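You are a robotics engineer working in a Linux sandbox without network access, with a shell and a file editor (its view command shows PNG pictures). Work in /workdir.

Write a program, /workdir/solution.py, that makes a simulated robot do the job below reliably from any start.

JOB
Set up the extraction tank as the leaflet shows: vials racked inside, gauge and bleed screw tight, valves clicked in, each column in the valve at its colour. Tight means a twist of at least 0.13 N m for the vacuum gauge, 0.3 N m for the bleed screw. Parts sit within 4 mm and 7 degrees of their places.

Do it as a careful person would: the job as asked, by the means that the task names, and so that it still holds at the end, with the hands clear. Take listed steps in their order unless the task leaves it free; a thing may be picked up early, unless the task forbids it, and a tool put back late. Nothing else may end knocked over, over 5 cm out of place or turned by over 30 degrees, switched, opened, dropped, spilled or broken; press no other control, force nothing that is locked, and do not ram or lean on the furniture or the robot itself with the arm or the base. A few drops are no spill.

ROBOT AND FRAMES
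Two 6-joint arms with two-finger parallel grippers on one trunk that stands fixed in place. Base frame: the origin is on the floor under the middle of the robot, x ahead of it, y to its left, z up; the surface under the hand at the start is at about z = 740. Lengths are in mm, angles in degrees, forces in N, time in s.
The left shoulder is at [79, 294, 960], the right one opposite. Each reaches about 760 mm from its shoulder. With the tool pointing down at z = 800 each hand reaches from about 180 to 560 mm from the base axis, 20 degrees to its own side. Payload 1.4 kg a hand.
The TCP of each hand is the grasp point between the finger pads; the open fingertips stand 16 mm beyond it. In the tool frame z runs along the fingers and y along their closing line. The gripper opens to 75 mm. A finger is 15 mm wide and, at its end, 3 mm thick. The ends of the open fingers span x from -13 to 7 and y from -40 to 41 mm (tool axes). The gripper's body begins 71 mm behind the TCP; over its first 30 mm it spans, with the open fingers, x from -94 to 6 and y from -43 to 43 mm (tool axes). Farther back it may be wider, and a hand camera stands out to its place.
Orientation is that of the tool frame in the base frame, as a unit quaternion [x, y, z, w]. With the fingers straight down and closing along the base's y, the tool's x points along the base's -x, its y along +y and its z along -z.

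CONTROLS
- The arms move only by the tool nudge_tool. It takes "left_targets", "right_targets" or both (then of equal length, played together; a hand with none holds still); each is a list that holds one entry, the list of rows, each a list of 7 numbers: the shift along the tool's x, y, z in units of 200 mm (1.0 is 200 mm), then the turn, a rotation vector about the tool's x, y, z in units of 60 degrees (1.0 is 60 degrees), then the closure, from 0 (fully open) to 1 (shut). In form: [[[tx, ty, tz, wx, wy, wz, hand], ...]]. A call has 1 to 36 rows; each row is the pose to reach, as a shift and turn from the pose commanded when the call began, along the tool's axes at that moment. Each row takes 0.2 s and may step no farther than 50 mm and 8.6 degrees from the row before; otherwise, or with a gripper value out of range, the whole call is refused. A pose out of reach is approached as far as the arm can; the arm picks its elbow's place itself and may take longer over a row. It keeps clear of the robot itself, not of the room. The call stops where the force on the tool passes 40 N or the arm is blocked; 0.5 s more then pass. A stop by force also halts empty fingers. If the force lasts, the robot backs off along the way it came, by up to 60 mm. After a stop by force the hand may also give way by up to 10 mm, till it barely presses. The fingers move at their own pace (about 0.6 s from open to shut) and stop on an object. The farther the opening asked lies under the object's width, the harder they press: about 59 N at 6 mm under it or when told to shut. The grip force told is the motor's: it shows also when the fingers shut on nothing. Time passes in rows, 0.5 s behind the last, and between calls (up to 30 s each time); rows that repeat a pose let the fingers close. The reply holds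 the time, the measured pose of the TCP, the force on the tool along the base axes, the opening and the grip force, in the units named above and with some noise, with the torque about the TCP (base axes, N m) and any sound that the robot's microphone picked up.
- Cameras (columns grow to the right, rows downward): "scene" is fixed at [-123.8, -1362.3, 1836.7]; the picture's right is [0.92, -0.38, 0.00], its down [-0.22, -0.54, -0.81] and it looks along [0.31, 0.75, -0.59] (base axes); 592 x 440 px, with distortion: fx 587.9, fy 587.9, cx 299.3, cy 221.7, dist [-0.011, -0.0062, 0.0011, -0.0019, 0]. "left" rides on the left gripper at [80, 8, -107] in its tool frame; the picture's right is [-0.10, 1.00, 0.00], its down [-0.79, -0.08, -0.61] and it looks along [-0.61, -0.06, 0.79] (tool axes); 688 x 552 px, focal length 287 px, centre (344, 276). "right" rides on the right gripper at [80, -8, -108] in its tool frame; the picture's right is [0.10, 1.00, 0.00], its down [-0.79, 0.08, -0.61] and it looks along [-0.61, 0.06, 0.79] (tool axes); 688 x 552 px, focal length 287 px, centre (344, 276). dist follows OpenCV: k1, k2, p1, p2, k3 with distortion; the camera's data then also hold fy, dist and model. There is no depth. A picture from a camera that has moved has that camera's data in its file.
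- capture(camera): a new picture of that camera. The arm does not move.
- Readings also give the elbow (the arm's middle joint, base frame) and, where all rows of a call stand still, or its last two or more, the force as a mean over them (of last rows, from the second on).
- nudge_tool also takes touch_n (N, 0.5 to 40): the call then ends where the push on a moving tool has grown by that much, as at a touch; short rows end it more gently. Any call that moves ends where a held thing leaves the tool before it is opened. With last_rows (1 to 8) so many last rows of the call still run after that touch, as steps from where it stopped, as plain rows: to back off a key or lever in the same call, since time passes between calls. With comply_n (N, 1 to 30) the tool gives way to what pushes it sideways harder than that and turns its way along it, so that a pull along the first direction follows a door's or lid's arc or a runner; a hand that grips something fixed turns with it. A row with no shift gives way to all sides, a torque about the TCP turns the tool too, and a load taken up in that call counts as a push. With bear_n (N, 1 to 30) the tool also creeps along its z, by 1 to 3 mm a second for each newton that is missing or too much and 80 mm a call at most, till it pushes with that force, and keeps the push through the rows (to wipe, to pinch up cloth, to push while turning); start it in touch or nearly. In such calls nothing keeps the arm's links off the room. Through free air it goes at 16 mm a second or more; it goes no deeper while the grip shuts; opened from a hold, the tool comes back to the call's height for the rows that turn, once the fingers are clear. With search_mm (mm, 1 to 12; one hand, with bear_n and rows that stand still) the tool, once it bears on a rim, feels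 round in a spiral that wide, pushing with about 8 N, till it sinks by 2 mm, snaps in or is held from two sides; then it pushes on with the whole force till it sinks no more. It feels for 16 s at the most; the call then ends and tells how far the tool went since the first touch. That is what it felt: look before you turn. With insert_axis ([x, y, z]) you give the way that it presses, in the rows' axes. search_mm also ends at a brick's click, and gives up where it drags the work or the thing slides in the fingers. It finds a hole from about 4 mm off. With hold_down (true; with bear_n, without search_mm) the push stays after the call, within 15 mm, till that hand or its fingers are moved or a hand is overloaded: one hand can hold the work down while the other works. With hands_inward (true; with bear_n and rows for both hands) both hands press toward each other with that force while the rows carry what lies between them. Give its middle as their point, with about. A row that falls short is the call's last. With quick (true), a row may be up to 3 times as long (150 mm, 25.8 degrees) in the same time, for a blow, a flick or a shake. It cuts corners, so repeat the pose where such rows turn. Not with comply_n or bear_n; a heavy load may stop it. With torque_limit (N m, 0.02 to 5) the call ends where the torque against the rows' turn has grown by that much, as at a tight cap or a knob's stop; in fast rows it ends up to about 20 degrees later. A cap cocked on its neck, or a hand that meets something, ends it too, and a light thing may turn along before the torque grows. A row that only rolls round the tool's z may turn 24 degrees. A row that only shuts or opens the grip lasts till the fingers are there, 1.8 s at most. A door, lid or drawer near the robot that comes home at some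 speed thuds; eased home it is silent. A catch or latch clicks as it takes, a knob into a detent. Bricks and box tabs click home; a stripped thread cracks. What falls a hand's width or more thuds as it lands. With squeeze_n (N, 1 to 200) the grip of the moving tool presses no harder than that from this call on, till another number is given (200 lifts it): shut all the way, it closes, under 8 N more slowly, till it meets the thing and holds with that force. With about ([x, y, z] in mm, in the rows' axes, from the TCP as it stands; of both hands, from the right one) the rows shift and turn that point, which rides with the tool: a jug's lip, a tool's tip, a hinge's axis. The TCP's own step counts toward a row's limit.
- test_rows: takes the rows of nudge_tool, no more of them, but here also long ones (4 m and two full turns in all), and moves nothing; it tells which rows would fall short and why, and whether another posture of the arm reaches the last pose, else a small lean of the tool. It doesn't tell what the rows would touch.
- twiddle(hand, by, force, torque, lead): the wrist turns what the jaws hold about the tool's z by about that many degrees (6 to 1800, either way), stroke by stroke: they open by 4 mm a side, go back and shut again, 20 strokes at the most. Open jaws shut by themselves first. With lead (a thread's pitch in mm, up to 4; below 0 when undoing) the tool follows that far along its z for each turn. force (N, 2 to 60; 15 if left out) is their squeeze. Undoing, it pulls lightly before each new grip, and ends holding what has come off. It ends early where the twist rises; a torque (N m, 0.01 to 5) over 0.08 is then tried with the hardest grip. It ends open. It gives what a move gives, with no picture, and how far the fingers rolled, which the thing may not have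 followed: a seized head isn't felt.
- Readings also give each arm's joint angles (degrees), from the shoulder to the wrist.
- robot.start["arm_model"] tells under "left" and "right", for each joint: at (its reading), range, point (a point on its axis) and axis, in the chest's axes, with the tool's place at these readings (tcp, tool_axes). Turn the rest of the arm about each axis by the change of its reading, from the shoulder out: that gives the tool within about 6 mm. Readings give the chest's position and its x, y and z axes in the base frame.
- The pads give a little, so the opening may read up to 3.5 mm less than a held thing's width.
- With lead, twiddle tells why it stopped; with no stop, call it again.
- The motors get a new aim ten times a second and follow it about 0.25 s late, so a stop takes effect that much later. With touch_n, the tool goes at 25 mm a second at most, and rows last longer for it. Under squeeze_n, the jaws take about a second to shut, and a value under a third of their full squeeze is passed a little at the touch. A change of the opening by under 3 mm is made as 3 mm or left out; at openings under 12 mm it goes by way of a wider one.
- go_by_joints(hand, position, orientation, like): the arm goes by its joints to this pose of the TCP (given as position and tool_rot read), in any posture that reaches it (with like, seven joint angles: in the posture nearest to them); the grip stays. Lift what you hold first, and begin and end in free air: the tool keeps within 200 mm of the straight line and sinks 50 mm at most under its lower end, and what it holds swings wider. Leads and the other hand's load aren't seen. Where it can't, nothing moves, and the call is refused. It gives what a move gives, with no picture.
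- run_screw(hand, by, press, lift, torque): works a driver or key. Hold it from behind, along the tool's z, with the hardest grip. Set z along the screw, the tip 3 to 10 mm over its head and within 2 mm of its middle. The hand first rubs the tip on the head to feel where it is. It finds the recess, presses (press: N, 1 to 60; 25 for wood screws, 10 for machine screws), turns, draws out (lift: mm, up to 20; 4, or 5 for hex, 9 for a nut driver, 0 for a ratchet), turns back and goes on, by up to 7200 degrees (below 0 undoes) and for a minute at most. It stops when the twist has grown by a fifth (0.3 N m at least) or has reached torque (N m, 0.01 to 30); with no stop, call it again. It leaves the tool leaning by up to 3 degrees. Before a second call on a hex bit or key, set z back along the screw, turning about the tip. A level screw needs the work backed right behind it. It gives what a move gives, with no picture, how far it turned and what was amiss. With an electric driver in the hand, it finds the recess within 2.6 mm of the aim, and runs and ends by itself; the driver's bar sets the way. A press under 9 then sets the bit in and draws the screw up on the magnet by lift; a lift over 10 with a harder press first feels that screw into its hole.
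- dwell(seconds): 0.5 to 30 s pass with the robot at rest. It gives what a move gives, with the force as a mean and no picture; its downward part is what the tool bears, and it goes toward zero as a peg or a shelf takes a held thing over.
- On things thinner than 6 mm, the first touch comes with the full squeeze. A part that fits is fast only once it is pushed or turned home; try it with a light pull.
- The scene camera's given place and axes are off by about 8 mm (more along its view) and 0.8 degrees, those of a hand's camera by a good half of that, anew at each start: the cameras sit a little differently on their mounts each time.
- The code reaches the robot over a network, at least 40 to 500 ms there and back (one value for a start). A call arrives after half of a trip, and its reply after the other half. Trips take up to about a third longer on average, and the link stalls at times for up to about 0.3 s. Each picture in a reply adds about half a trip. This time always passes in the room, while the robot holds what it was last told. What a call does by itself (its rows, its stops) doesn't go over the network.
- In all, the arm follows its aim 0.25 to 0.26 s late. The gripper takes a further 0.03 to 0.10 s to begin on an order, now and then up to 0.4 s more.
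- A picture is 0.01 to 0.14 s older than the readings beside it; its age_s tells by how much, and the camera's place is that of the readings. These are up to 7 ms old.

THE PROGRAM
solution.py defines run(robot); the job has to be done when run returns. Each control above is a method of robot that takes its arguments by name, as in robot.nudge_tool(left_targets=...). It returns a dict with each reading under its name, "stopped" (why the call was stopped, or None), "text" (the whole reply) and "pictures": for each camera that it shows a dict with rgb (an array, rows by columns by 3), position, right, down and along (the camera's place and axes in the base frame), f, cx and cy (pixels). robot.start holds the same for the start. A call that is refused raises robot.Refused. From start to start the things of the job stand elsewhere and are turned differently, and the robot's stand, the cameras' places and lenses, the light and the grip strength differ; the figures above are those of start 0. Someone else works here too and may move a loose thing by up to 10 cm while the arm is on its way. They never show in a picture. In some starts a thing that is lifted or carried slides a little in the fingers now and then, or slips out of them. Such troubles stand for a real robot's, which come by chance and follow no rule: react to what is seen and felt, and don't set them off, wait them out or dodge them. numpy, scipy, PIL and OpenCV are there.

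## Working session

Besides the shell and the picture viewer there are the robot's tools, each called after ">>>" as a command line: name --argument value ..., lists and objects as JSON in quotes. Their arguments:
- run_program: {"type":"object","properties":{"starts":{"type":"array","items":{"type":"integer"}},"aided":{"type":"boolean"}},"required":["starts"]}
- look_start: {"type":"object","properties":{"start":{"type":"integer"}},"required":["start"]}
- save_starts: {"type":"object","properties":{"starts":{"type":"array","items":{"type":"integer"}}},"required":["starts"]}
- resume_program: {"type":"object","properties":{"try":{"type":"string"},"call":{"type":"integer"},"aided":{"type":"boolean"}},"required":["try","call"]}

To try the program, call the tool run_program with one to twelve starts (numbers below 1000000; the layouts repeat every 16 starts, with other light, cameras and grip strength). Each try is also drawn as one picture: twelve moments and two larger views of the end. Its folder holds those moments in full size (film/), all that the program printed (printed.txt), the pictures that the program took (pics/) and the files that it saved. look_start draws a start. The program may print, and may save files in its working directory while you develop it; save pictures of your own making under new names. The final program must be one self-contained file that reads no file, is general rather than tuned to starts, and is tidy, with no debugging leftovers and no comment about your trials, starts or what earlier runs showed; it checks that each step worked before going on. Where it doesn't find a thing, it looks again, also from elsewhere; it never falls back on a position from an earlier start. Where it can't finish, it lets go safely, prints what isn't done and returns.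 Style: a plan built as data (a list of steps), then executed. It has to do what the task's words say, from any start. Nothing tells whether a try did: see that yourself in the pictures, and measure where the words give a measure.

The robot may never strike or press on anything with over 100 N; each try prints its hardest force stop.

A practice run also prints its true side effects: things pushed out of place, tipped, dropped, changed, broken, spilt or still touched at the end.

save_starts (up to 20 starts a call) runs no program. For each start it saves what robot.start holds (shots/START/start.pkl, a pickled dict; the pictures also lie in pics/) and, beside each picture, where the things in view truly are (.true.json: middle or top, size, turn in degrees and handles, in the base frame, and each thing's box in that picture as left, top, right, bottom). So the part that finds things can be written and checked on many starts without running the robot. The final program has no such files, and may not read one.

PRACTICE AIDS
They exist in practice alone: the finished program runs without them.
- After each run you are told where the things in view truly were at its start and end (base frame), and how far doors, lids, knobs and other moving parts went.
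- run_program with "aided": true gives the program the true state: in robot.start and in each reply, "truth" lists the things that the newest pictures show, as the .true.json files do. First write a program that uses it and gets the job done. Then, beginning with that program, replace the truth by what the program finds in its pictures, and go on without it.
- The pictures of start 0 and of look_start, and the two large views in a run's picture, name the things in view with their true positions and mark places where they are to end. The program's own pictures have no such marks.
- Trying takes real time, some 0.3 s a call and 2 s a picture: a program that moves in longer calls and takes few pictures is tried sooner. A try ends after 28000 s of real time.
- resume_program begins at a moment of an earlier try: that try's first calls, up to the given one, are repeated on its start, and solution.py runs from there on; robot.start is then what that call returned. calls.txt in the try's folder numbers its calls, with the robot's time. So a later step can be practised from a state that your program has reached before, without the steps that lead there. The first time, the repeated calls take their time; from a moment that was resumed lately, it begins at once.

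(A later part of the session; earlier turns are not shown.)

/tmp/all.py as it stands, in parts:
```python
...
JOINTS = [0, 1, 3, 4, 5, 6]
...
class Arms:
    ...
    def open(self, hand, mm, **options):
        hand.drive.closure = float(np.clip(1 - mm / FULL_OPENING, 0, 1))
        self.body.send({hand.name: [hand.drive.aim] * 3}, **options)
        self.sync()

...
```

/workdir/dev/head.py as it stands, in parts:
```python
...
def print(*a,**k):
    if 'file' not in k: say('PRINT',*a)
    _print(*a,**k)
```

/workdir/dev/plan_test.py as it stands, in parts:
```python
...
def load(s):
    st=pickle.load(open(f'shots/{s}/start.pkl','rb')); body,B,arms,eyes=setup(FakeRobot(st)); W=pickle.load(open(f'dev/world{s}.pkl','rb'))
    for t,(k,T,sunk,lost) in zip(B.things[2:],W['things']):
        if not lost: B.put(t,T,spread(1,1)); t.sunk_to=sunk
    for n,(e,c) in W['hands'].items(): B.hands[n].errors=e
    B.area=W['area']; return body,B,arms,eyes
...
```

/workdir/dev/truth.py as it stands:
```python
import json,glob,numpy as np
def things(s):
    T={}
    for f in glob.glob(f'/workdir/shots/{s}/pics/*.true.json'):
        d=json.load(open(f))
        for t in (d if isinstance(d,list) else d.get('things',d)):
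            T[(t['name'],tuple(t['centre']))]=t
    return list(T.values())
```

```bash
cd /workdir && cat dev/head.py dev/exp9.py dev/dry.py dev/show.py dev/build.sh dev/rep.py dev/topview.py dev/plan_test.py
```

```text
# ======== development only
import pickle, time, sys, traceback, re
np.set_printoptions(precision=1,suppress=True,linewidth=190)
LOG=open('log.txt','w'); REC=[None]; LOOKS=[]
def say(*a): print('%4d %5.0f'%(len(REC[0].calls),REC[0].clock) if REC[0] else '',*a,file=LOG,flush=True)
class Recorder:
    """keeps every call and reply, so that a run can be replayed offline"""
    def __init__(s,robot): s.r=robot; s.start=robot.start; s.Refused=robot.Refused; s.calls=[]; s.npic=0; s.clock=0; REC[0]=s
    def __getattr__(s,name):
        def call(**k):
            try: r=getattr(s.r,name)(**k)
            except s.r.Refused as e: s.calls.append((name,k,str(e))); say('REFUSED',name,e); raise
            small=r
            if r.get('pictures'): small={**r,'pictures':{n:{**p,'rgb':cv2.imencode('.png',np.asarray(p['rgb']))[1]} for n,p in r['pictures'].items()}}
            s.calls.append((name,k,small)); s.npic+=name=='capture'; s.clock=r.get('clock',s.clock)
            if name!='capture':
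                t=' | '.join(l for l in r['text'].split('\n') if l.strip() and not re.match(r'(clock|left|right|chest)[ _:]',l))
                if t or r['stopped']: say('     <%s>'%name,r['stopped'] or '',t[:400])
            return r
        return call
    def save(s):
        pickle.dump((dict(s.start),s.calls),open('calls.pkl','wb')); pickle.dump(LOOKS,open('looks.pkl','wb'))
def dump(belief):
    return dict(things=[(t.kind,None if t.local is None else t.pose(),t.sunk_to,t.lost) for t in belief.things if t.shape],area=belief.area,
                hands={n:(h.errors,h.camera.local) for n,h in belief.hands.items()})
def which(robot):
    S={0:-123.8,1:343.5,2:180.3,3:-171.7,4:141.2,5:171.1,6:-85.6,7:166.2,8:221.7,9:230.7,10:51.,11:19.2,12:-40.2,13:57.6,14:71.9,15:260.1}
    return min(S,key=lambda k:abs(S[k]-robot.start['pictures']['scene']['position'][0]))
def trace(cls,name,after=None,before=None):
    if not hasattr(cls,name): return
    f=getattr(cls,name)
    def g(self,*a,**k):
        b=before(self,*a,**k) if before else None
        r=f(self,*a,**k)
        if after:
            t=after(self,r,b,*a,**k)
            if t: say(*t)
        return r
    setattr(cls,name,g)
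def rel(t,seat):
    T=inverse(seat_frame(seat))@t.pose(); return T[:3,3], 'lean %.1f'%offset_from(t,seat)[2]
def posed(T): return '(%d %d %d y%.0f p%.0f)'%(*T[:3,3],heading(T[:3,1])-90,np.degrees(np.arctan2(T[:3,2]@cross(T[:3,1],UP),-T[2,2])))
def alpha(g): return np.degrees(np.arctan2(g.frame[0,2],-g.frame[2,2]))
def _look(s,r,b,hand,*a,**k):
    LOOKS.append(dict(call=len(REC[0].calls),eye=hand.camera.pose(),things=[(t.kind,t.pose(),r.get(t)) for t in s.belief.known()]))
    o=['  look',hand.name[0],' '.join('%s%.2f'%(t.kind[:3],v) for t,v in r.items() if v<.6 or t is hand.held)]
    if hand.held and b is not None: o+=['shift',apply(hand.held.local,[0,0,0])-b[:3,3],'%.1fdeg'%gap(hand.held.local,b)[1]]
    return o
trace(Eyes,'look',_look,lambda s,hand,*a,**k:hand.held and hand.held.local)
trace(Eyes,'relocate',lambda s,r,b,t,h,*a,**k:['  RELOCATED',t.kind,b,'->',t.middle(),'axis',t.pose()[:3,2]],lambda s,t,h,*a,**k:(say('  relocate',t.kind),t.middle())[1])
trace(Planner,'plan',lambda s,r,b,seat,*a,**k:[' plan',s.thing.kind,s.thing.middle(),'axis',s.thing.pose()[:3,2],r[0].name,'a%.0f w%.0f'%(alpha(r[1]),r[1].width),apply(r[1].frame,PADS),'cost %.1f'%getattr(s,'cost',0),'' if r[2] is seat else 'STOP %s'%seat_frame(r[2])[:3,3],'%.1fs'%(time.process_time()-b)],lambda *a,**k:time.process_time())
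trace(Hands,'straddle',lambda s,r,b,h,t,g,*a,**k:['  straddle',posed(r.frame),'err',(h.pose()-r.frame)[:3,3],'open %.0f'%r.opening] if r else ['  MOVED',t.kind])
trace(Hands,'grasp',lambda s,r,b,h,t,g,*a,**k:r and ['  grasp %.1f/%.1f %.0fN'%(h.opening,g.width,h.drive.grip_force)])
trace(Hands,'carry',lambda s,r,b,h,seat,*a,**k:['  carry',posed(h.pose()),'open %.1f'%h.opening,*rel(h.held,seat)])
trace(Hands,'lower',lambda s,r,b,h,g,*a,**k:['   lower',b,'->',(h.pose()-g)[:3,3],'F',h.drive.force],lambda s,h,g,*a,**k:(h.pose()-g)[:3,3])
for _n in('peck','feel'): trace(Hands,_n,lambda s,r,b,h,seat,*a,_n=_n,**k:['  '+_n,r,*rel(h.held,seat)])
trace(Hands,'press',lambda s,r,b,h,n,*a,**k:['  press',n,r,h.pose()[:3,3]-b,posed(h.pose())],lambda s,h,*a,**k:h.pose()[:3,3])
trace(Hands,'bring',lambda s,r,b,t,seat,*a,**k:[' brought',t.kind,*rel(t,seat)])
trace(Hands,'draw',lambda s,r,b,t,g,*a,**k:[' drawn',b,'->',t.pose()[:3,3],'goal',g[:3,3],'yaw %.1f'%heading(t.pose()[:3,0])],lambda s,t,*a,**k:t.pose()[:3,3])
def execute(robot,plan):
    robot=Recorder(robot); job=Job(robot); failed=0
    try:
        for step in plan:
            say('STEP',step)
            try: getattr(job,step[0])(*step[1:])
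            except Trouble as e:
                say('FAILED',e); print('FAILED',step,e); failed+=1
                if step[0] in('survey','set_rack','set_lid') or failed>3: break
                job.hands.recover()
            if step[0]=='survey': pickle.dump(dump(job.belief),open('survey.pkl','wb')); say('lost',[t.kind for t in job.belief.things if t.lost])
            robot.save()
        for t in job.belief.known():
            if t.parent is not None: say('final',t.kind,t.local[:3,3],t.local[:3,2]*57)
    except Exception: say(traceback.format_exc()); print(traceback.format_exc()[-300:])
    finally: robot.save(); print('clock %.0f pics %d cpu %.0f'%(robot.clock,robot.npic,time.process_time()))
_print=print
def print(*a,**k):
    if 'file' not in k: say('PRINT',*a)
    _print(*a,**k)
def run(robot):
    k=which(robot); S=[p for p in PLAN if p[0]=='screw_on']; V=[p for p in PLAN if p[0]=='click_valve']; C=[p for p in PLAN if p[0]=='set_column']
    execute(robot,{8:PLAN[:1]+S+V[:2]+C[:2],3:PLAN[:1]+S+V[:2]+C[:2],2:PLAN[:1]+V[:3]+C[:3],13:PLAN[:1]+V[:3]+C[:3]}.get(k,PLAN[:10]))
"""dry run of the plan on a saved world: ideal arms, no pictures"""
import sys,pickle,glob,os
src=''.join(open(f).read() for f in sorted(glob.glob('/workdir/src/*.py')))
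open('/tmp/all.py','w').write(src); os.chdir('/tmp'); exec(compile(src,'/tmp/all.py','exec'))
WIDTH=[0]
def follow(self,paths,wrenches=None,free=True,**o):
    for n,p in paths.items():
        d=self.drives[n]; d.q=d.aim=d.motors=np.array(p[-1]); d.opening=WIDTH[0] if d.closure>=1 else 75*(1-d.closure)
        assert d.q.shape==(6,)
    self.heard='click twist'; return True
Body.follow=follow
Body.send=lambda s,aims,**o:follow(s,aims)
Body.take=lambda s,r:r
Eyes.look=lambda s,h,*a,**k:{}
_g=Hands.grasp
def grasp(s,h,t,g,*a,**k): WIDTH[0]=g.width; return _g(s,h,t,g,*a,**k)
Hands.grasp=grasp
_d=Hands.draw
def draw(s,*a,**k): WIDTH[0]=7; return _d(s,*a,**k)
Hands.draw=draw
def survey(self):
    B=self.belief; W=pickle.load(open(f'/workdir/dev/world{S}.pkl','rb'))
    for t,(k,T,sunk,lost) in zip(B.things[2:],W['things']):
        if not lost: B.put(t,T,spread(1,1)); t.sunk_to=sunk
    for n,(e,c) in W['hands'].items(): B.hands[n].errors=e
    B.area=W['area']
Eyes.survey=survey
exec(compile(open('/workdir/dev/head.py').read(),'/workdir/dev/head.py','exec'))
class Fake:
    Refused=KeyError
    def __init__(s,st): s.start=st
    def __getattr__(s,n): return lambda **k:dict(text='',stopped=None)
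for S in map(int,sys.argv[1:]):
    LOG=open(f'/tmp/dry{S}.txt','w'); _print('==',S,flush=True); execute(Fake(pickle.load(open(f'/workdir/shots/{S}/start.pkl','rb'))),PLAN)
"""show.py run call[,call..] [scale] [crop radius] [kind]: pictures of a run with the belief drawn in"""
from rep import *
def picture(run,call,s=1.,r=None,kind=None,wire=True,cache={}):
    if run not in cache: cache[run]=pickle.load(open(f'runs/{run}/calls.pkl','rb'))[1],pickle.load(open(f'runs/{run}/looks.pkl','rb'))
    calls,L=cache[run]; k=max(i for i in range(min(call,len(calls))) if calls[i][0]=='capture'); p=list(full(calls[k][2])['pictures'].values())[0]
    im=np.ascontiguousarray(cv2.resize(p['rgb'][...,::-1],None,fx=s,fy=s,interpolation=cv2.INTER_CUBIC)); c=np.array([344,276]); at=np.array([344,150])
    for l in [l for l in L if l['call']==k+1]:
        eye=l['eye']; best=1e9
        for kd,T,sh in l['things']:
            P=(apply(T,SHAPES[kd].edges(apply(inverse(T),eye[:3,3]),3 if s<3 else 1.5)[0])-eye[:3,3])@eye[:3,:3]; P=P[P[:,2]>30]
            px=c-.5+p['f']*P[:,:2]/P[:,2:]
            if kd==kind and len(P) and P[:,2].mean()<best: best=P[:,2].mean(); at=px.mean(0)
            for q in px[(np.abs(px-c)<400).all(1)] if wire else (): cv2.circle(im,tuple(np.round(((q+.5)*s-.5)*16).astype(int)),int(7*s**.5),(0,255,0) if sh is None or sh>.55 else (0,0,255),-1,cv2.LINE_AA,4)
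    if r: x,y=int(np.clip(at[0],r,688-r)*s),int(np.clip(at[1],r,552-r)*s); r=int(r*s); im=im[y-r:y+r,x-r:x+r]
    im=np.ascontiguousarray(im[::-1,::-1]); cv2.putText(im,'%s %d'%(run[-7:],k+1),(4,14),0,.45,(0,255,255),1); return im
if __name__=='__main__':
    a=sys.argv[1:]; s=float(a[2]) if len(a)>2 else .7; r=int(a[3]) if len(a)>3 else None
    ims=[picture(a[0],int(c.rstrip('n')),s,r,a[4] if len(a)>4 else None,c[-1]!='n') for c in a[1].split(',')]
    sheet(ims,max(1,min(len(ims),1500//ims[0].shape[1])),'v/a.png')
#!/bin/bash
cd /workdir; cat src/*.py "$@" > solution.py; python -c "import ast;ast.parse(open('solution.py').read())"; wc -l solution.py
from lib import *
import time
from truth import things as truth_things
class End(Exception): pass
class Replay:
    Refused=KeyError
    def __init__(s,run):
        s.start,s.calls=pickle.load(open(f'/workdir/runs/{run}/calls.pkl','rb')); s.k=0; s.npic=0
    def __getattr__(s,name):
        def call(**k):
            if s.k>=len(s.calls): raise End()
            n,k0,r=s.calls[s.k][:3]; s.k+=1
            if n!=name: raise End('diverged at %d: %s for %s'%(s.k,name,n))
            s.npic+=name=='capture'
            return full(r)
        return call
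def full(r):
    if r.get('pictures'): r=dict(r); r['pictures']={n:{**p,'rgb':cv2.imdecode(p['rgb'],-1)} for n,p in r['pictures'].items()}
    return r
def setup(robot):
    body=Body(robot); B=Belief(body,robot.start['pictures']); arms=Arms(body,B); return body,B,arms,Eyes(body,B,arms)
def shots_of(run):
    "(hand, picture, readings) of every capture"
    R=Replay(run); body=Body(R); out=[]
    for c in R.calls:
        n,k,r=c[:3]
        if isinstance(r,str) or n=='test_rows': continue
        if n=='capture': out.append((k['camera'],full(r)['pictures'][k['camera']],c[3] if len(c)>3 else body.readings()))
        else: body.take(r)
    return R.start,out
def offline_survey(run):
    start,S=shots_of(run); body,B,arms,eyes=setup(FakeRobot(start)); V=[]; left=list(S)
    def views_of(hand,looks,origin=(0,0)):
        for _ in looks:
            if not left or left[0][0]!=hand.name: return
            n,p,r=left.pop(0); V.append(View(B,hand,p,r)); V[-1].grey=hand.grey; yield V[-1]
    eyes.views_of=views_of; eyes.survey(); return B,eyes,V
def wire(view,B,things,s=2,gain=150):
    B.advance(view.readings); eye=view.hand.camera.pose()
    im=np.ascontiguousarray(cv2.resize(np.clip(view.image*gain,0,255).astype(np.uint8)[...,::-1],None,fx=s,fy=s,interpolation=cv2.INTER_CUBIC))
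    for t in things:
        T=t.pose(); pts=t.shape.edges(apply(inverse(T),eye[:3,3]),3)[0]; px,l=view.project(eye,apply(T,pts))
        for p in px[(l[:,2]>30)&view.inside(px)]: cv2.circle(im,tuple(np.round(((p+.5)*s-.5)*16).astype(int)),10,(0,255,0),-1,cv2.LINE_AA,4)
    return np.ascontiguousarray(im[::-1,::-1])
def compare(B,s):
    TT=truth_things(s%16); C=np.array([t['centre'] for t in TT]); lid=B.things[2]
    W=[T for k,T in true_things(s) if k=='lid'][0]@inverse(lid.pose()); o=[]
    for t in B.things[2:]:
        if t.lost: o.append(t.kind[:3]+':LOST'); continue
        c=apply(W,t.middle()); d=np.linalg.norm(C-c,axis=1).min()
        if d>4 and t.kind not in('strip','tray'): o.append('%s:%.1f'%(t.kind[:3],d) if d<15 else '%s(%d,%d,%d)'%(t.kind[:3],*c))
    return ' '.join(o)
from plan_test import *
def top(B,s=1.0,box=((130,-560),(760,380)),extra=()):
    (x0,y0),(x1,y1)=box; im=np.full((int((x1-x0)*s),int((y1-y0)*s),3),170,np.uint8)
    P=lambda p:np.c_[(y1-p[:,1])*s,(x1-p[:,0])*s]
    items=[]
    for shape,T in [(t.shape,t.pose()) for t in B.known()]+list(extra):
        tones=iter(shape.tones)
        for c,o in zip(shape.corners,shape.opaque):
            if o: items.append((apply(T,c),next(tones)))
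        for x,y,r,lo,hi in shape.rods:
            a=np.linspace(0,6.28,20); items.append((apply(T,np.vstack([np.c_[x+r*np.cos(a),y+r*np.sin(a),0*a+z] for z in(lo,hi)])),next(tones)))
    for pts,tone in sorted(items,key=lambda i:i[0][:,2].max()):
        cv2.fillConvexPoly(im,cv2.convexHull((P(pts)*16).astype(np.int32)),tuple(float(v) for v in np.clip(tone[::-1]*170,0,255)),cv2.LINE_AA,4)
    for y in(-300,300):
        for r in(470,): cv2.circle(im,tuple(int(v) for v in P(np.array([[60,y]]))[0]),int(r*s),(0,0,0),1)
    return im
if __name__=='__main__':
    ims=[]
    for s in map(int,sys.argv[1:]):
        body,B,arms,eyes=load(s); im=top(B,.75); cv2.putText(im,str(s),(5,20),0,.7,(0,0,0),2); ims.append(im)
    sheet(ims,2,'v/top.png')
from rep import *
def load(s):
    st=pickle.load(open(f'shots/{s}/start.pkl','rb')); body,B,arms,eyes=setup(FakeRobot(st)); W=pickle.load(open(f'dev/world{s}.pkl','rb'))
    for t,(k,T,sunk,lost) in zip(B.things[2:],W['things']):
        if not lost: B.put(t,T,spread(1,1)); t.sunk_to=sunk
    for n,(e,c) in W['hands'].items(): B.hands[n].errors=e
    B.area=W['area']; return body,B,arms,eyes
def show(P,hand,grip,seat,final):
    a=np.degrees(np.arctan2(grip.frame[0,2],-grip.frame[2,2])); return '%s%d/%.0f%s'%(hand.name[0],round(a),P.cost,'' if seat is final else '>hole' if seat.host else '>bench')
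def do(B,t,seat):
    o=[]
    for k in range(3):
        t0=time.time(); P=Planner(B,t)
        try: h,g,first=P.plan(seat,lambda p:np.zeros(len(p),bool))
        except Trouble as e: o.append('FAIL'); first=seat; h=None
        if h: o.append(show(P,h,g,first,seat)+('(%.0fs)'%(time.time()-t0) if time.time()-t0>4 else ''))
        B.put(t,seat_frame(first),spread(1,1),first.host)
        if first is seat: break
    return ''.join(o)
if __name__=='__main__':
  for s in map(int,sys.argv[2:]):
    body,B,arms,eyes=load(s); p=eyes.parts; tank,rack,lid=p['tank'][0],p['rack'][0],p['lid'][0]
    P0=Planner(B,rack); tank.local=frame([min(float(sys.argv[1]),tank.local[0,3]),tank.local[1,3],740],spin(-90)); L=lid.local; lid.lost=True
    o=[do(B,rack,Seat(tank,frame([0,0,12.7]),80))]; lid.lost=False; lid.local=frame([tank.local[0,3]-100,tank.local[1,3],740],spin(-90))
    o+=['V']+[do(B,v,Seat(rack,frame([x,0,9.2]),71)) for v,x in zip(p['vial'],SLOTS)]
    o+=['L',do(B,lid,Seat(tank,frame([0,0,86.7]),6)),'G',do(B,p['gauge'][0],Seat(lid,frame([-STUD,0,26]),11)),do(B,p['screw'][0],Seat(lid,frame([STUD,0,26]),11))]
    o+=['v']+[do(B,v,Seat(lid,frame([x,0,15.6]),10)) for v,x in zip(p['valve'],SLOTS) if not v.lost]
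    o+=['C']+[do(B,p[c][0],Seat(lid,frame([x,0,37.6]),10)) for c,x in zip(COLOURS,SLOTS)]
    print(s,*o,flush=True)
```

View /workdir/start0/pics/000_scene.png

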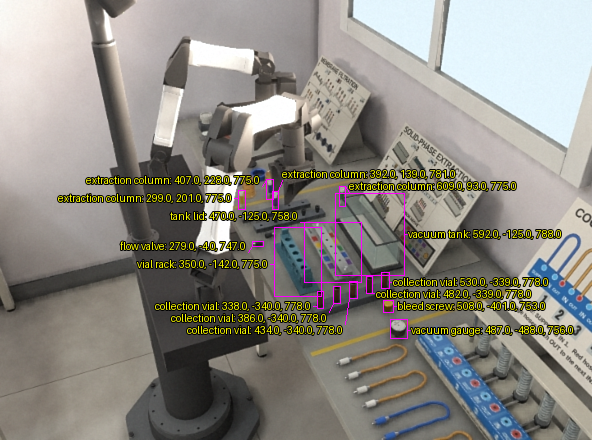

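```bash
cd /workdir && ls runs/009_start0 runs/009_start3 && grep -n "" runs/009_start3/log.txt | sed -n 1,90p | cut -c1-260
```

```text
runs/009_start0:
calls.pkl
calls.txt
film
film.png
log.txt
looks.pkl
pics
printed.txt
solution.py
survey.pkl

runs/009_start3:
calls.pkl
calls.txt
film
film.png
log.txt
looks.pkl
pics
printed.txt
solution.py
survey.pkl
1:   0     0 STEP ('survey',)
2:  56   142 lost []
3:  56   142 STEP ('screw_on', 'gauge', -111.6, 0.2)
4:  56   142  plan gauge [ 323.2 -282.5  757.1] axis [-0. -0.  1.] right a15 w40 [ 0.  0. 25.] cost 0.1  0.4s
5:  59   175   look r 
6:  63   180   straddle (320 -282 772 y0 p15) err [-1.  -0.6 -0.5] open 54
7:  64   181   grasp 38.9/40.0 54N
8:  66   183   look r gau0.81 shift [-0.5  0.1  1.2] 0.6deg
9:  68   188   look r gau0.84 val0.17 shift [ 0.   0.  -0.1] 0.0deg
10:  68   188   carry (334 65 826 y60 p16) open 38.9 [-1.5  2.4 28.6] lean 1.0
11:  71   193    lower [-0.1  0.3 13. ] -> [-1.1  0.1  3.6] F [ 0.2 -0.8  4.7]
12:  71   193   peck True [ 0.1 -1.1  3.5] lean 0.2
13:  75   198   look r val0.18
14:  75   198  brought gauge [-0.6  0.1  4.3] lean 0.4
15:  78   209   look l 
16:  86   218   straddle (333 69 802 y-45 p0) err [-0.7  1.4 -0.3] open 54
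17:  87   220   grasp 38.4/40.0 54N
18:  88   293      <twiddle>  fingers rolled: 309.0 | strokes: 5
19:  89   364      <twiddle>  fingers rolled: 58.0 | strokes: 3
20:  90   439      <twiddle>  fingers rolled: 209.0 | strokes: 4
21:  94   444   look l lid0.24 gau0.12 val0.59
22:  94   444 STEP ('screw_on', 'screw', 111.6, 0.45)
23:  94   444  plan screw [ 494.1 -204.3  751.8] axis [0. 0. 1.] right a0 w26 [ 0.   0.  20.5] cost 0.7  0.7s
24:  97   458   look r 
25: 103   465   straddle (493 -203 766 y-60 p0) err [0.1 0.3 1.5] open 40
26: 104   466   grasp 24.7/26.0 54N
27: 106   468   look r scr0.92 shift [-0.6  0.   1.3] 0.3deg
28: 108   474   look r lid0.24 tra0.49 via0.55 gau0.20 scr0.82 val0.59 shift [-0.4  0.   0.6] 0.2deg
29: 108   474   relocate lid
30: 114   486   RELOCATED lid [324.1 -43.  758.9] -> [329.4 -49.5 758.8] axis [ 0. -0.  1.]
31: 116   492   look r tra0.51 via0.59 scr0.89 shift [-0.  -0.   0.2] 0.1deg
32: 116   492   carry (310 -159 820 y30 p0) open 24.7 [-1.4  1.2 24.3] lean 0.9
33: 118   495    lower [ 0.3 -0.2 15.4] -> [-0.1 -0.6  6.4] F [-0.4  1.5  8.8]
34: 118   495   peck True [ 0.6 -0.   6.4] lean 0.1
35: 122   499   look r tra0.43 via0.59 val0.49
36: 122   499  brought screw [0.3 0.1 6.5] lean 0.3
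37: 124   501   look r tra0.40 val0.58
38: 128   506   straddle (310 -160 799 y30 p0) err [0.4 0.3 0.7] open 40
39: 129   507   grasp 24.7/26.0 54N
40: 130   586      <twiddle>  fingers rolled: 108.0 | strokes: 4
41: 131   655      <twiddle> the grip shut on nothing fingers rolled: 132.0 | strokes: 2 | stopped: the grip shut on nothing
42: 132   657      <twiddle> the jaws are shut, and hold nothing fingers rolled: 0.0 | strokes: 0 | stopped: the jaws are shut, and hold nothing
43: 136   662   look r lid0.03 scr0.00
44: 136   662 STEP ('click_valve', -68.0)
45: 136   662  plan valve [215.4 169.  760.6] axis [ 0. -0.  1.] left a0 w14 [ 0.   0.  25.5] cost 0.5  0.9s
46: 139   672   look l lid0.32 gau0.07 val0.58
47: 141   675   straddle (214 169 777 y-45 p0) err [-0.1  0.2 -0.4] open 28
48: 142   677   grasp 13.1/14.4 54N
49: 144   678   look l val0.75 shift [-0.8 -0.1 -1. ] 1.9deg
50: 146   682   look l lid0.05 gau0.18 scr0.13 val0.71 shift [ 0.2 -0.1 -0.3] 0.2deg
51: 146   682   relocate lid
52: 152   694   RELOCATED lid [329.2 -49.8 758.4] -> [334.5 -29.5 758.8] axis [0. 0. 1.]
53: 154   701   look l val0.78 shift [ 0.1 -0.  -0.2] 0.1deg
54: 154   701   carry (361 34 820 y-75 p-2) open 13.1 [-0.9 -1.9 35.1] lean 0.7
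55: 159   710    lower [-0.2 -1.3 14.5] -> [-1.  -0.4  7. ] F [1.2 0.4 8.3]
56: 159   710   peck False [ 0.6 -0.6  7. ] lean 0.4
57: 161   711   look l val0.63 shift [ 0.7 -0.1  0.8] 2.6deg
58: 166   719    lower [-0.5  0.5 12.9] -> [-0.3 -0.   7.8] F [0.5 0.5 5.9]
59: 166   719   peck False [ 0.1 -0.1  7.8] lean 0.3
60: 168   720   look l val0.82 shift [ 0.2 -0.1 -0.8] 0.6deg
61: 171   725    lower [-0.3 -0.8 14.9] -> [-0.6 -0.7  6.7] F [0.5 0.4 7.7]
62: 171   725   peck False [ 0.6 -0.3  6.7] lean 0.5
63: 173   744      <nudge_tool>  the left tool went since the first touch: [0.5, -0.1, -1.7]
64: 173   744   feel True [-0.2  0.5  5. ] lean 1.0
65: 177   748   look l 
66: 177   748  brought valve [-1.4 -0.8  6. ] lean 3.2
67: 180   762   look r val0.39
68: 182   765   straddle (360 27 791 y60 p15) err [ 0.6 -0.7  0. ] open 28
69: 183   767   grasp 13.3/14.4 54N
70: 185   769   press 10 False [-0.8  0.3 -1.1] (359 27 790 y60 p15)
71: 186   772      <nudge_tool>  heard: snap
72: 187   773   press 20 False [-0.1 -0.  -4.6] (359 27 785 y59 p15)
73: 189   777   press 30 False [-1.  1. -0.] (358 28 785 y59 p14)
74: 193   781   look r val0.51
75: 193   781 STEP ('click_valve', -34.0)
76: 193   781  plan valve [359.9 168.4 760.2] axis [-0. -0.  1.] left a0 w14 [ 0.   0.  25.5] cost 0.6  0.9s
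77: 196   793   look l val0.47
78: 200   798   straddle (359 169 776 y-45 p0) err [ 0.3 -0.3  0.6] open 28
79: 201   800   grasp 12.9/14.4 54N
80: 203   802   look l val0.77 val0.48 shift [ 0.3 -0.1 -1. ] 1.5deg
81: 205   806   look l val0.82 shift [-0. -0.  0.] 0.3deg
82: 205   806   carry (345 -1 828 y-76 p-1) open 12.9 [ 1.6 -1.8 40.6] lean 0.8
83: 210   814    lower [-0.3  0.4 13.1] -> [-0.1 -0.4  7.9] F [-0.7  0.8  6. ]
84: 210   814   peck False [0.5 0.1 7.9] lean 0.1
85: 212   815   look l val0.83 shift [-0.1  0.   0.2] 0.1deg
86: 216   821    lower [-0.1  0.5 13.3] -> [-0.1 -0.3  7.7] F [-0.9  0.1  5.9]
87: 216   821   peck False [0.3 0.  7.7] lean 0.2
88: 218   822   look l val0.87 shift [-0.2 -0.   0.4] 0.0deg
89: 222   828    lower [ 0.2 -0.2 13.7] -> [ 0.7 -0.7  7.5] F [-0.7 -0.9  6.4]
90: 222   828   peck False [0.4 1.1 7.5] lean 0.4
```

```bash
cd /workdir && python dev/topview.py 0 1 4 6 9 14 2>&1 | tail -3; ls dev/*.pkl
```

```text
dev/ba0.pkl
dev/ba0b.pkl
dev/cams.pkl
dev/cams7.pkl
dev/found0.pkl
dev/found1.pkl
dev/found2.pkl
dev/found3.pkl
dev/found5.pkl
dev/mounts.pkl
dev/mounts7.pkl
dev/true0.pkl
dev/true6.pkl
dev/true8.pkl
dev/world0.pkl
dev/world1.pkl
dev/world13.pkl
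dev/world14.pkl
dev/world15.pkl
dev/world4.pkl
dev/world6.pkl
dev/world9.pkl
```

View /workdir/v/top.png

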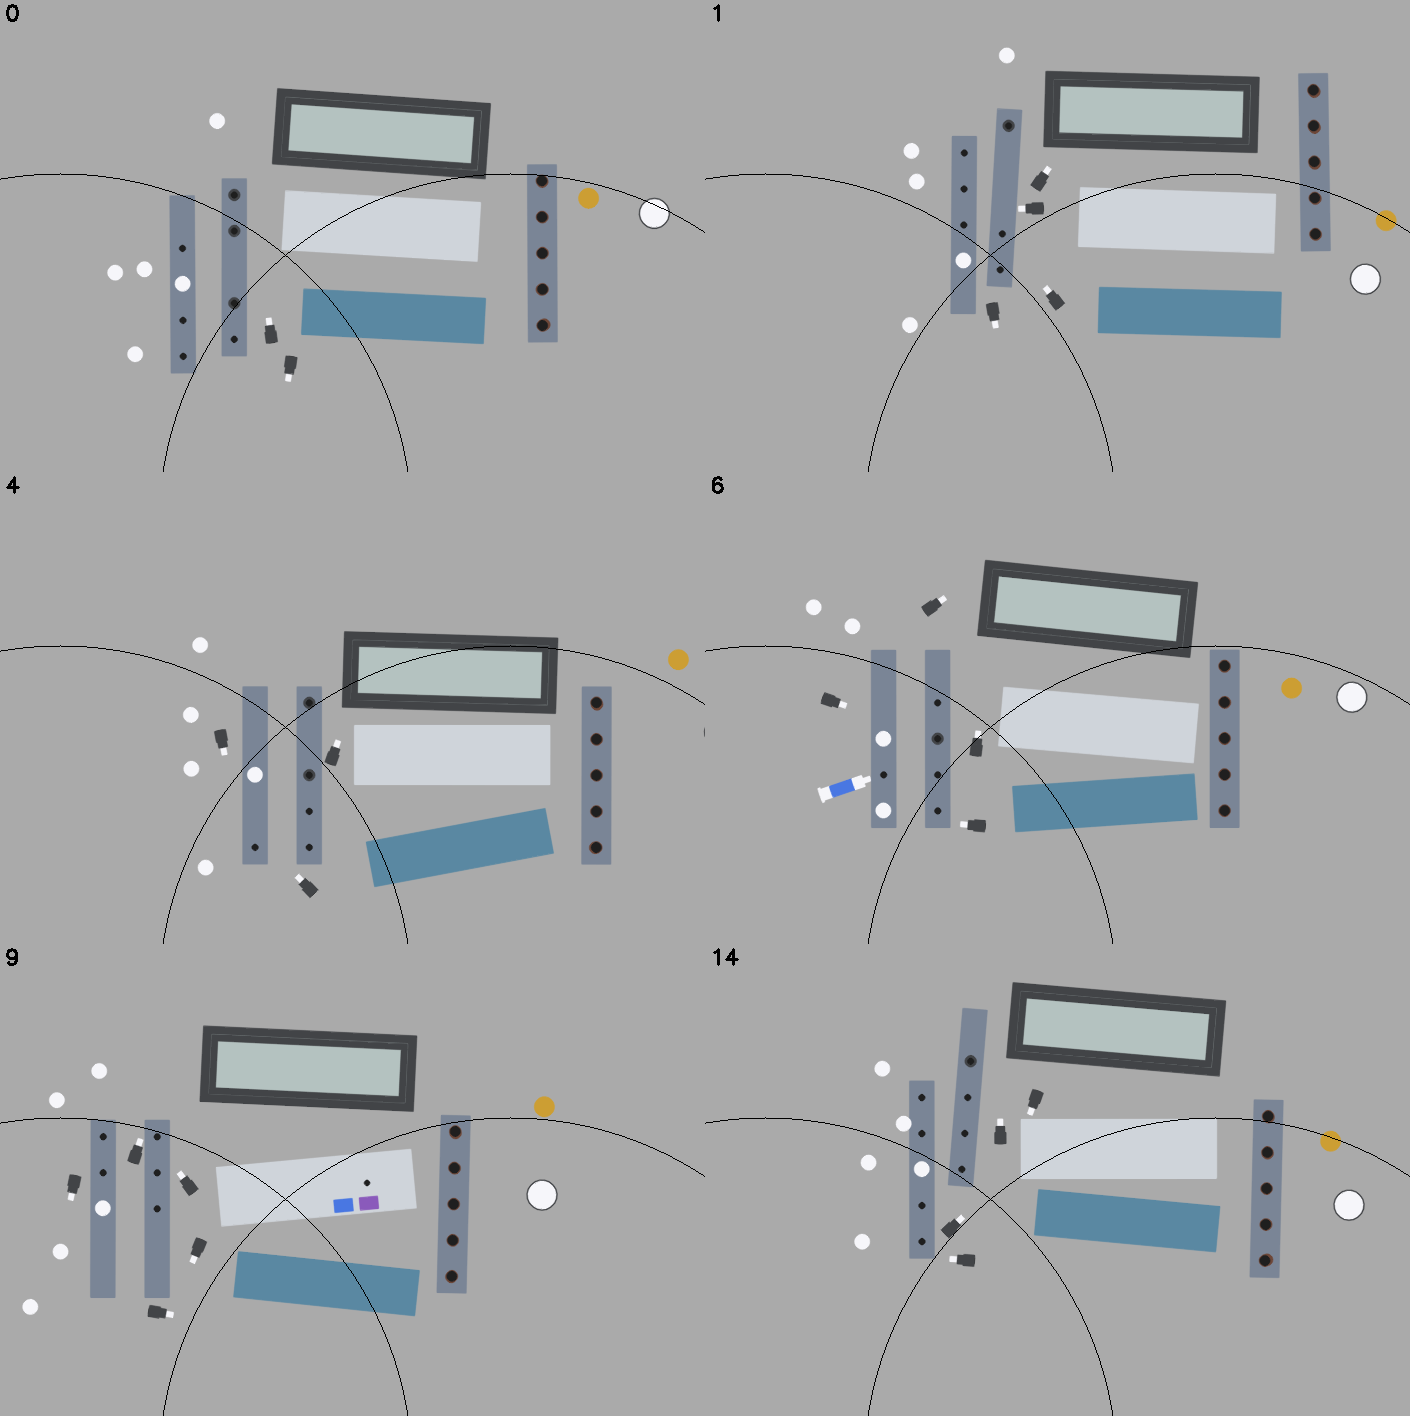

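```bash
cd /workdir && grep -n "" runs/009_start8/log.txt | sed -n '48,135p' | cut -c1-200
```

```text
48: 157   566  plan screw [ 378.6 -211.4  785.1] axis [ 0. -0.  1.] right a15 w26 [ 0.   0.  20.5] cost 0.0  0.5s
49: 160   575   look r tra0.32 via0.41
50: 166   584   straddle (375 -212 799 y15 p15) err [-1.2  0.7 -1. ] open 40
51: 170   591 PRINT screw: the fingers have missed the screw
52: 170   591  plan screw [ 378.6 -211.4  785.1] axis [ 0. -0.  1.] right a15 w26 [ 0.   0.  20.5] cost 0.0  0.5s
53: 172   594   look r tra0.33
54: 178   603   straddle (375 -212 799 y15 p15) err [-0.9  0.5 -0.8] open 40
55: 182   610 PRINT screw: the fingers have missed the screw
56: 182   610  plan screw [ 378.6 -211.4  785.1] axis [ 0. -0.  1.] right a15 w26 [ 0.   0.  20.5] cost 0.0  0.6s
57: 184   613   look r tra0.33 via0.44
58: 188   620   straddle (375 -212 799 y15 p15) err [-2.1 -0.5 -1.5] open 40
59: 192   627 PRINT screw: the fingers have missed the screw
60: 192   627  plan screw [ 378.6 -211.4  785.1] axis [ 0. -0.  1.] right a15 w26 [ 0.   0.  20.5] cost 0.0  0.5s
61: 194   629   look r tra0.27 via0.50
62: 196   634   straddle (375 -212 799 y15 p15) err [-1.3 -0.5  0. ] open 40
63: 200   641 PRINT screw: the fingers have missed the screw
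64: 200   641  plan screw [ 378.6 -211.4  785.1] axis [ 0. -0.  1.] right a15 w26 [ 0.   0.  20.5] cost 0.0  0.5s
65: 202   643   look r tra0.29 via0.50
66: 208   653   straddle (375 -212 799 y15 p15) err [-0.8 -0.2 -0.2] open 40
67: 212   660 PRINT screw: the fingers have missed the screw
68: 212   660 FAILED the screw couldn't be brought to its place
69: 212   660 PRINT FAILED ('screw_on', 'screw', 111.6, 0.45) the screw couldn't be brought to its place
70: 212   660 STEP ('click_valve', -68.0)
71: 212   660  plan valve [271.  120.  760.3] axis [ 0. -0.  1.] left a0 w14 [ 0.   0.  25.5] cost 0.7  0.9s
72: 215   670   look l str0.51
73: 217   675   straddle (270 120 776 y-30 p0) err [-0.7  0.9  0.4] open 28
74: 218   676   grasp 13.7/14.4 58N
75: 220   678   look l str0.55 val0.90 shift [-0.1 -0.3  0.1] 1.0deg
76: 222   685   look l val0.83 shift [ 0.2  0.  -0.8] 0.5deg
77: 222   685   carry (399 -31 825 y-105 p-1) open 13.7 [ 2.6  0.4 38.4] lean 1.1
78: 225   691    lower [-0.4  0.3  8.1] -> [-0.5  0.5  5.2] F [ 0.5 -1.1  4.8]
79: 225   691   peck True [-0.7 -0.6  5.2] lean 0.5
80: 229   696   look l 
81: 229   696  brought valve [0.3 0.1 6.2] lean 1.6
82: 231   700   look l 
83: 243   720 FAILED the fingers don't get round the valve
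84: 243   720 PRINT FAILED ('click_valve', -68.0) the fingers don't get round the valve
85: 243   720 STEP ('click_valve', -34.0)
86: 243   720  plan valve [339.5  73.7 746. ] axis [-0.9 -0.4 -0. ] right a-90 w14 [ 4.5  0.  23.5] cost 10.2 STOP [ 519.6 -357.5  747.2] 23.5s
87: 246   756   look r 
88: 250   763   straddle (332 69 757 y26 p-2) err [1.1 1.2 1.4] open 28
89: 251   765   grasp 12.8/14.4 58N
90: 253   767   look r val0.84 shift [0.9 0.2 0.1] 0.9deg
91: 254   774   carry (491 -359 782 y-1 p1) open 12.6 [-23.9   2.1   5.5] lean 0.2
92: 256   778    lower [1.4 1.8 5.6] -> [ 2.7  2.3 -1. ] F [-0.1 -0.5  3.7]
93: 260   783   look r 
94: 260   783  plan valve [ 506.7 -355.5  746.3] axis [-1.   0.   0.1] right a-45 w14 [ 4.6  0.  27.3] cost 5.8  1.1s
95: 262   788   look r 
96: 264   792   straddle (489 -355 755 y-1 p44) err [-1.1 -0.3 -0.5] open 28
97: 265   794   grasp 12.8/14.4 58N
98: 267   796   look r val0.79 shift [3.  0.1 2.1] 6.6deg
99: 269   804   look r rac0.59 val0.63 shift [ 4.7 -0.5 -8.9] 1.5deg
100: 269   804   carry (404 -71 822 y-60 p-38) open 12.8 [ 1.   6.  42.8] lean 1.2
101: 274   814    lower [-0.4  1.  15.6] -> [-0.9  1.2 11. ] F [-0.2 -3.9 11. ]
102: 274   814   peck False [-1.7 -1.4 11.3] lean 1.8
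103: 276   816   look r rac0.52 val0.70 shift [-2.6  0.1  5.8] 1.3deg
104: 281   827    lower [-1.6  0.7  9.4] -> [-1.7  1.7  8. ] F [-1.5 -0.8  5.2]
105: 281   827   peck False [-1.8 -2.2  8.1] lean 0.9
106: 283   828   look r lid0.55 gau0.33 val0.41 val0.66 val0.56 shift [-1.4  0.2 -1. ] 2.9deg
107: 288   838    lower [ 0.1 -0.5 13.4] -> [ 0.4 -0.7  6.9] F [ 0.1 -0.8  7.4]
108: 288   838   peck False [0.4 0.2 7. ] lean 0.9
109: 290   858      <nudge_tool>  the right tool went since the first touch: [2.0, 1.5, -3.4] | the right forearm leant on something, up to 16 N
110: 290   858   feel True [-0.4  3.7  2.5] lean 5.1
111: 291   859      <nudge_tool>  the right forearm leant on something, up to 12 N
112: 292   861      <nudge_tool>  the right forearm leant on something, up to 17 N
113: 293   863      <nudge_tool>  the right forearm leant on something, up to 13 N
114: 294   863   look r rac0.58
115: 294   863  brought valve [0.6 0.6 3.6] lean 2.4
116: 298   881   look l rac0.57
117: 307   897 FAILED the fingers don't get round the valve
118: 307   897 PRINT FAILED ('click_valve', -34.0) the fingers don't get round the valve
119: 307   897 STEP ('set_column', 'red', -68.0)
120: 307   897  plan red [459.8 274.3 774.9] axis [ 0. -0.  1.] left a15 w15 [ 0.  0. 60.] cost 1.6  1.3s
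121: 309   902   look l 
122: 317   916   straddle (457 274 806 y0 p15) err [-0.3  1.2 -0.2] open 32
123: 318   918   grasp 18.7/14.8 21N
124: 320   920   look l red0.91 shift [ 0.1 -1.4  1.3] 1.5deg
125: 322   926   look l red0.91 shift [ 0.2 -0.2  0.4] 0.7deg
126: 322   926   carry (396 -23 871 y-44 p16) open 18.7 [ 1.  -0.8 26.3] lean 0.5
127: 325   933    lower [-0.3 -0.8 13. ] -> [ 2.8 -3.8  3.6] F [ 1.4 -0.7  7.3]
128: 325   933   peck True [3.7 4.  3.7] lean 0.8
129: 327   936   press 6 False [ 0.5 -0.8  0.5] (400 -26 849 y-45 p17)
130: 331   941   look l 
131: 331   941  brought red [2.3 2.1 3.3] lean 2.2
132: 331   941 STEP ('set_column', 'yellow', -34.0)
133: 331   941  plan yellow [282.8 251.4 774.9] axis [-0. -0.  1.] left a15 w15 [ 0.  0. 60.] cost 1.9  1.4s
134: 333   948   look l 
135: 339   958   straddle (280 250 806 y-15 p15) err [ 0.3 -0.4  0. ] open 32
```

```bash
cd /workdir && grep -n "" runs/009_start3/log.txt | sed -n '100,150p' | cut -c1-200; cat runs/009_start3/printed.txt | tail -20
```

```text
100: 242   879   press 20 False [-0.4  0.2 -5.4] (346 -1 785 y45 p14)
101: 244   883   press 30 False [ 0.2  0.  -0.4] (346 -1 785 y45 p14)
102: 248   887   look r val0.41
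103: 248   887 STEP ('set_column', 'red', -68.0)
104: 248   887  plan red [364.2 214.6 775.3] axis [-0.  0.  1.] left a15 w15 [ 0.  0. 60.] cost 1.5  1.3s
105: 251   898   look l 
106: 258   908 PRINT red column: the fingers don't get round the red column
107: 258   908  plan red [364.1 214.6 775.2] axis [-0.  0.  1.] left a15 w15 [ 0.  0. 60.] cost 1.5  1.3s
108: 260   910   look l 
109: 264   916   straddle (361 215 806 y-15 p15) err [ 0.8  0.7 -1.9] open 32
110: 265   918   grasp 18.4/14.8 26N
111: 267   919   look l red0.93 shift [-0.8 -0.6  1.6] 0.6deg
112: 269   922   look l red0.91 shift [ 0.4 -0.1  0.3] 1.2deg
113: 269   922   carry (355 35 876 y-45 p16) open 18.4 [ 0.8 -3.1 33.3] lean 0.4
114: 273   929    lower [-1.2  0.1 14.5] -> [ 3.8 -4.   8.1] F [-1.   0.4  7.1]
115: 273   929   peck False [2.3 6.8 8.3] lean 1.6
116: 275   930   look l red0.95 shift [10.3 -1.7 -3.3] 10.6deg
117: 279   938    lower [ 0.3 -0.7 16.3] -> [ 7.5 -7.6  7.8] F [ 0.2 -0.7  6.8]
118: 279   938   peck False [ 4.7 12.9  8.2] lean 2.7
119: 281   939   look l red0.95 shift [ 14.5  -0.5 -10.9] 14.0deg
120: 286   947    lower [ 0.8  0.1 13.6] -> [-0.8  0.5  0.3] F [-0.3  0.4  4.9]
121: 286   947   peck True [-0.4 -0.9  0.3] lean 0.2
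122: 288   950   press 6 False [ 0.1 -0.8  0. ] (358 33 841 y-45 p41)
123: 292   954   look l 
124: 292   954  brought red [ 0.6  0.9 -0.8] lean 2.3
125: 292   954 STEP ('set_column', 'yellow', -34.0)
126: 292   954  plan yellow [199.4 213.8 775.5] axis [0. 0. 1.] left a-15 w15 [ 0.  0. 32.] cost 1.8  1.6s
127: 294   960   look l 
128: 300   969   straddle (200 213 779 y-30 p-15) err [ 2.3 -1.4 -2.3] open 32
129: 301   971   grasp 15.0/14.8 21N
130: 303   973   look l yel0.73 shift [ 0.8 -0.5 -2.1] 1.4deg
131: 305   979   look l yel0.84 val0.42 shift [-0.4 -0.  -0.5] 0.6deg
132: 305   979   carry (339 -1 854 y-120 p-16) open 14.8 [ 2.4 -7.1 43.3] lean 1.6
133: 310   987    lower [-1.   1.   9.1] -> [-0.9 -0.3  4. ] F [-0.7  0.8  5.4]
134: 310   987   peck True [ 0.7 -0.6  4. ] lean 0.2
135: 312   990   press 6 False [-0.4  0.5  0.2] (345 -3 814 y-120 p-17)
136: 316   995   look l val0.23
137: 316   995  brought yellow [ 0.1 -0.1  3.9] lean 0.3
138: 316   995 final gauge [-112.3   -0.    28. ] [ 0.1  0.  57. ]
139: 316   995 final screw [113.4   0.5  33.6] [-2.1 -0.9 57. ]
140: 316   995 final valve [-33.7   0.3  15.6] [-1.  -0.5 57. ]
141: 316   995 final valve [-67.4   0.1  15.1] [-1.   0.1 57. ]
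142: 316   995 final red [-67.4   0.8  36.9] [ 1.2  2.  57. ]
143: 316   995 final yellow [-33.9  -0.1  41.5] [-0.1 -0.3 57. ]
144: 316   995 PRINT clock 995 pics 73 cpu 85
red column: the fingers don't get round the red column
clock 995 pics 73 cpu 85
```

```bash
cd /workdir && export OPENBLAS_NUM_THREADS=1 && cat > dev/calls.py <<'E'
"""calls.py run a b: told poses, lags and forces of some calls"""
from rep import *
np.set_printoptions(precision=1,suppress=True,linewidth=190)
run,a,b=sys.argv[1],int(sys.argv[2]),int(sys.argv[3])
start,calls=pickle.load(open(f'runs/{run}/calls.pkl','rb'))
for i in range(a,b):
    n,k,r=calls[i][:3]
    if n=='capture' or isinstance(r,str): print(i+1,n); continue
    for h in('left','right'):
        if h+'_targets' in k:
            rows=np.array(k[h+'_targets'][0]); print(i+1,h[0],len(rows),'d',rows[-1,:3]*200,'p',np.array(r[h+'_position']),'q',np.array(r[h+'_joint angles'])[JOINTS],'F',np.array(r[h+'_contact_force']),'o',r[h+'_opening'],r['stopped'] or '')
E
cd dev && cd .. && python dev/calls.py 009_start8 229 243; python dev/calls.py 009_start8 297 307;  python dev/calls.py 009_start3 250 258; python dev/show.py 009_start8 231,298,235 1.5 150 valve
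```

```text
230 l 8 d [ 6.2 -5.1  0.8] p [399.8 -17.1 837.8] q [ 42.3  47.2  69.6  53.3  79.9 -33. ] F [ 3.  -2.9 -0.1] o 27.7 
231 capture
232 l 2 d [ 4.3 -3.7 30.6] p [400.9 -23.9 825.6] q [ 42.9  47.7  71.6  49.2  80.3 -32.5] F [ 0.3 -0.8  1.6] o 27.7 
233 l 2 d [-12.9   1.9 -32. ] p [398.  -24.  832.9] q [ 43.2  47.3  70.5  51.2  80.3 -32.5] F [-0.3  0.6 -1.3] o 27.7 
234 l 2 d [18.2  2.4 34.1] p [400.4 -23.5 820.4] q [ 42.8  47.8  72.6  48.   79.9 -33. ] F [0.4 0.1 0.9] o 27.7 
235 l 2 d [-14.9   1.8 -35.8] p [400.7 -22.1 831.5] q [ 42.7  47.6  70.3  51.2  79.8 -33. ] F [-0.1 -0.4 -1.3] o 27.7 
236 l 2 d [18.3 -0.4 34.4] p [403.8 -21.  820.4] q [ 42.4  48.4  71.6  48.8  80.  -33.2] F [ 1.  -0.6  0.9] o 27.7 
237 l 2 d [-15.2   2.8 -37.7] p [403.3 -20.8 836.7] q [ 42.4  47.3  69.8  51.8  80.  -33.2] F [ 0.  -0.1 -1.5] o 27.7 
238 l 6 d [ 21.3 -12.5  64.1] p [396.5 -21.1 790.9] q [ 43.   50.8  74.1  45.1  80.1 -33.1] F [-0.3  0.4  0.5] o 27.7 
239 l 3 d [-14.5   8.6 -48. ] p [401.8 -22.  824.7] q [ 42.7  47.6  72.   48.9  80.2 -33.1] F [-1.   2.2 -0.6] o 27.7 
240 l 4 d [21.3 -6.8 50.7] p [399.1 -19.3 787.3] q [ 42.7  51.5  73.8  45.   80.1 -32.9] F [ 0.  -0.2  0.8] o 27.7 
241 l 3 d [-18.7   2.4 -46.4] p [401.9 -22.  817.2] q [ 42.6  48.9  71.4  49.   79.8 -33.3] F [ 0.6  0.  -1.5] o 27.7 
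242 l 3 d [18.2 -8.5 44.7] p [395.8 -19.8 787.5] q [ 43.   51.5  73.6  45.7  80.2 -32.9] F [0.3 0.1 0.6] o 27.7 
243 l 3 d [-19.4   0.8 -46.2] p [398.6 -23.8 820.7] q [ 43.1  48.2  71.8  49.1  79.9 -33.1] F [ 0.8 -1.4 -0.7] o 27.7 
298 capture
299 l 3 d [18.9 10.7 33.6] p [398.3 -47.9 810.1] q [45.2 54.4 63.  51.  87.9 -1.6] F [ 0.1 -0.5  1.5] o 27.7 
300 l 2 d [-14.8  -1.  -37.6] p [399.8 -48.6 826.4] q [45.1 53.5 61.  53.6 87.7 -1.6] F [-0.1 -0.4 -1.2] o 27.7 
301 l 1 d [13.4 -5.2 34.7] p [399.2 -53.2 817.5] q [45.6 53.5 63.1 50.4 88.1 -1.3] F [ 1.3 -0.4  0.8] o 27.7 
302 l 4 d [ 6.3 -0.1 25.5] p [397.2 -51.3 788.6] q [45.7 55.3 66.4 45.6 88.2 -1.3] F [ 1.6 -1.   0. ] o 27.7 
303 l 3 d [-18.5  -0.7 -48. ] p [400.9 -54.4 816.1] q [45.7 53.8 62.8 50.  88.4 -1.3] F [ 0.3  0.3 -0.5] o 27.7 
304 l 4 d [22.7 -2.7 46.8] p [394.4 -51.9 785.6] q [45.9 56.  65.7 46.3 88.2 -1.2] F [ 0.7 -0.9  0.8] o 27.7 
305 l 3 d [-17.5   5.1 -48.1] p [398.2 -51.7 817.2] q [45.6 53.1 63.8 50.1 88.1 -1. ] F [-1.6  1.4 -1.3] o 27.7 
306 l 4 d [19.1  2.8 48.7] p [397.4 -50.1 785.9] q [45.5 56.  65.6 46.4 88.2 -1.1] F [ 0.3 -0.5  0.8] o 27.7 
307 l 3 d [-17.6  -1.2 -47.9] p [399.3 -51.7 815.7] q [45.5 53.5 63.4 50.2 88.2 -1.4] F [-0.6  0.2 -1.7] o 27.7 
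251 capture
252 l 3 d [13.6  0.3  7.8] p [366.4 217.8 833.9] q [ 16.1  15.4 121.3  29.4  92.   -0.8] F [2.1 0.1 0.1] o 32.0 
253 l 4 d [11.  -4.5 34.5] p [369.5 215.5 805.4] q [ 16.3  19.9 123.   23.1  91.8  -0.7] F [-0.2  1.1  0.5] o 32.0 
254 l 3 d [-15.1   4.6 -42. ] p [369.7 216.4 837.8] q [ 16.1  14.9 120.9  29.3  91.8  -0.5] F [-0.2  0.1 -1.3] o 32.0 
255 l 4 d [19.6 -0.5 42.6] p [367.4 217.6 803.3] q [ 15.9  19.8 123.7  22.7  91.6  -0.8] F [ 0.1  0.5 -0.5] o 32.0 
256 l 3 d [-13.6   0.3 -41.3] p [366.4 218.1 835.7] q [ 15.9  14.7 121.7  29.1  91.6  -0.6] F [ 0.4 -0.7 -0.9] o 32.0 
257 l 4 d [15.4 -4.9 41.3] p [365.7 216.3 801.5] q [ 16.2  20.1 123.8  22.7  91.5  -0.6] F [0.1 0.2 0.9] o 32.0 
258 l 3 d [-13.4   0.6 -41.4] p [364.9 216.3 833.8] q [ 16.2  15.4 121.2  29.7  91.6  -0.5] F [-1.7  0.1 -1.4] o 32.0 
```

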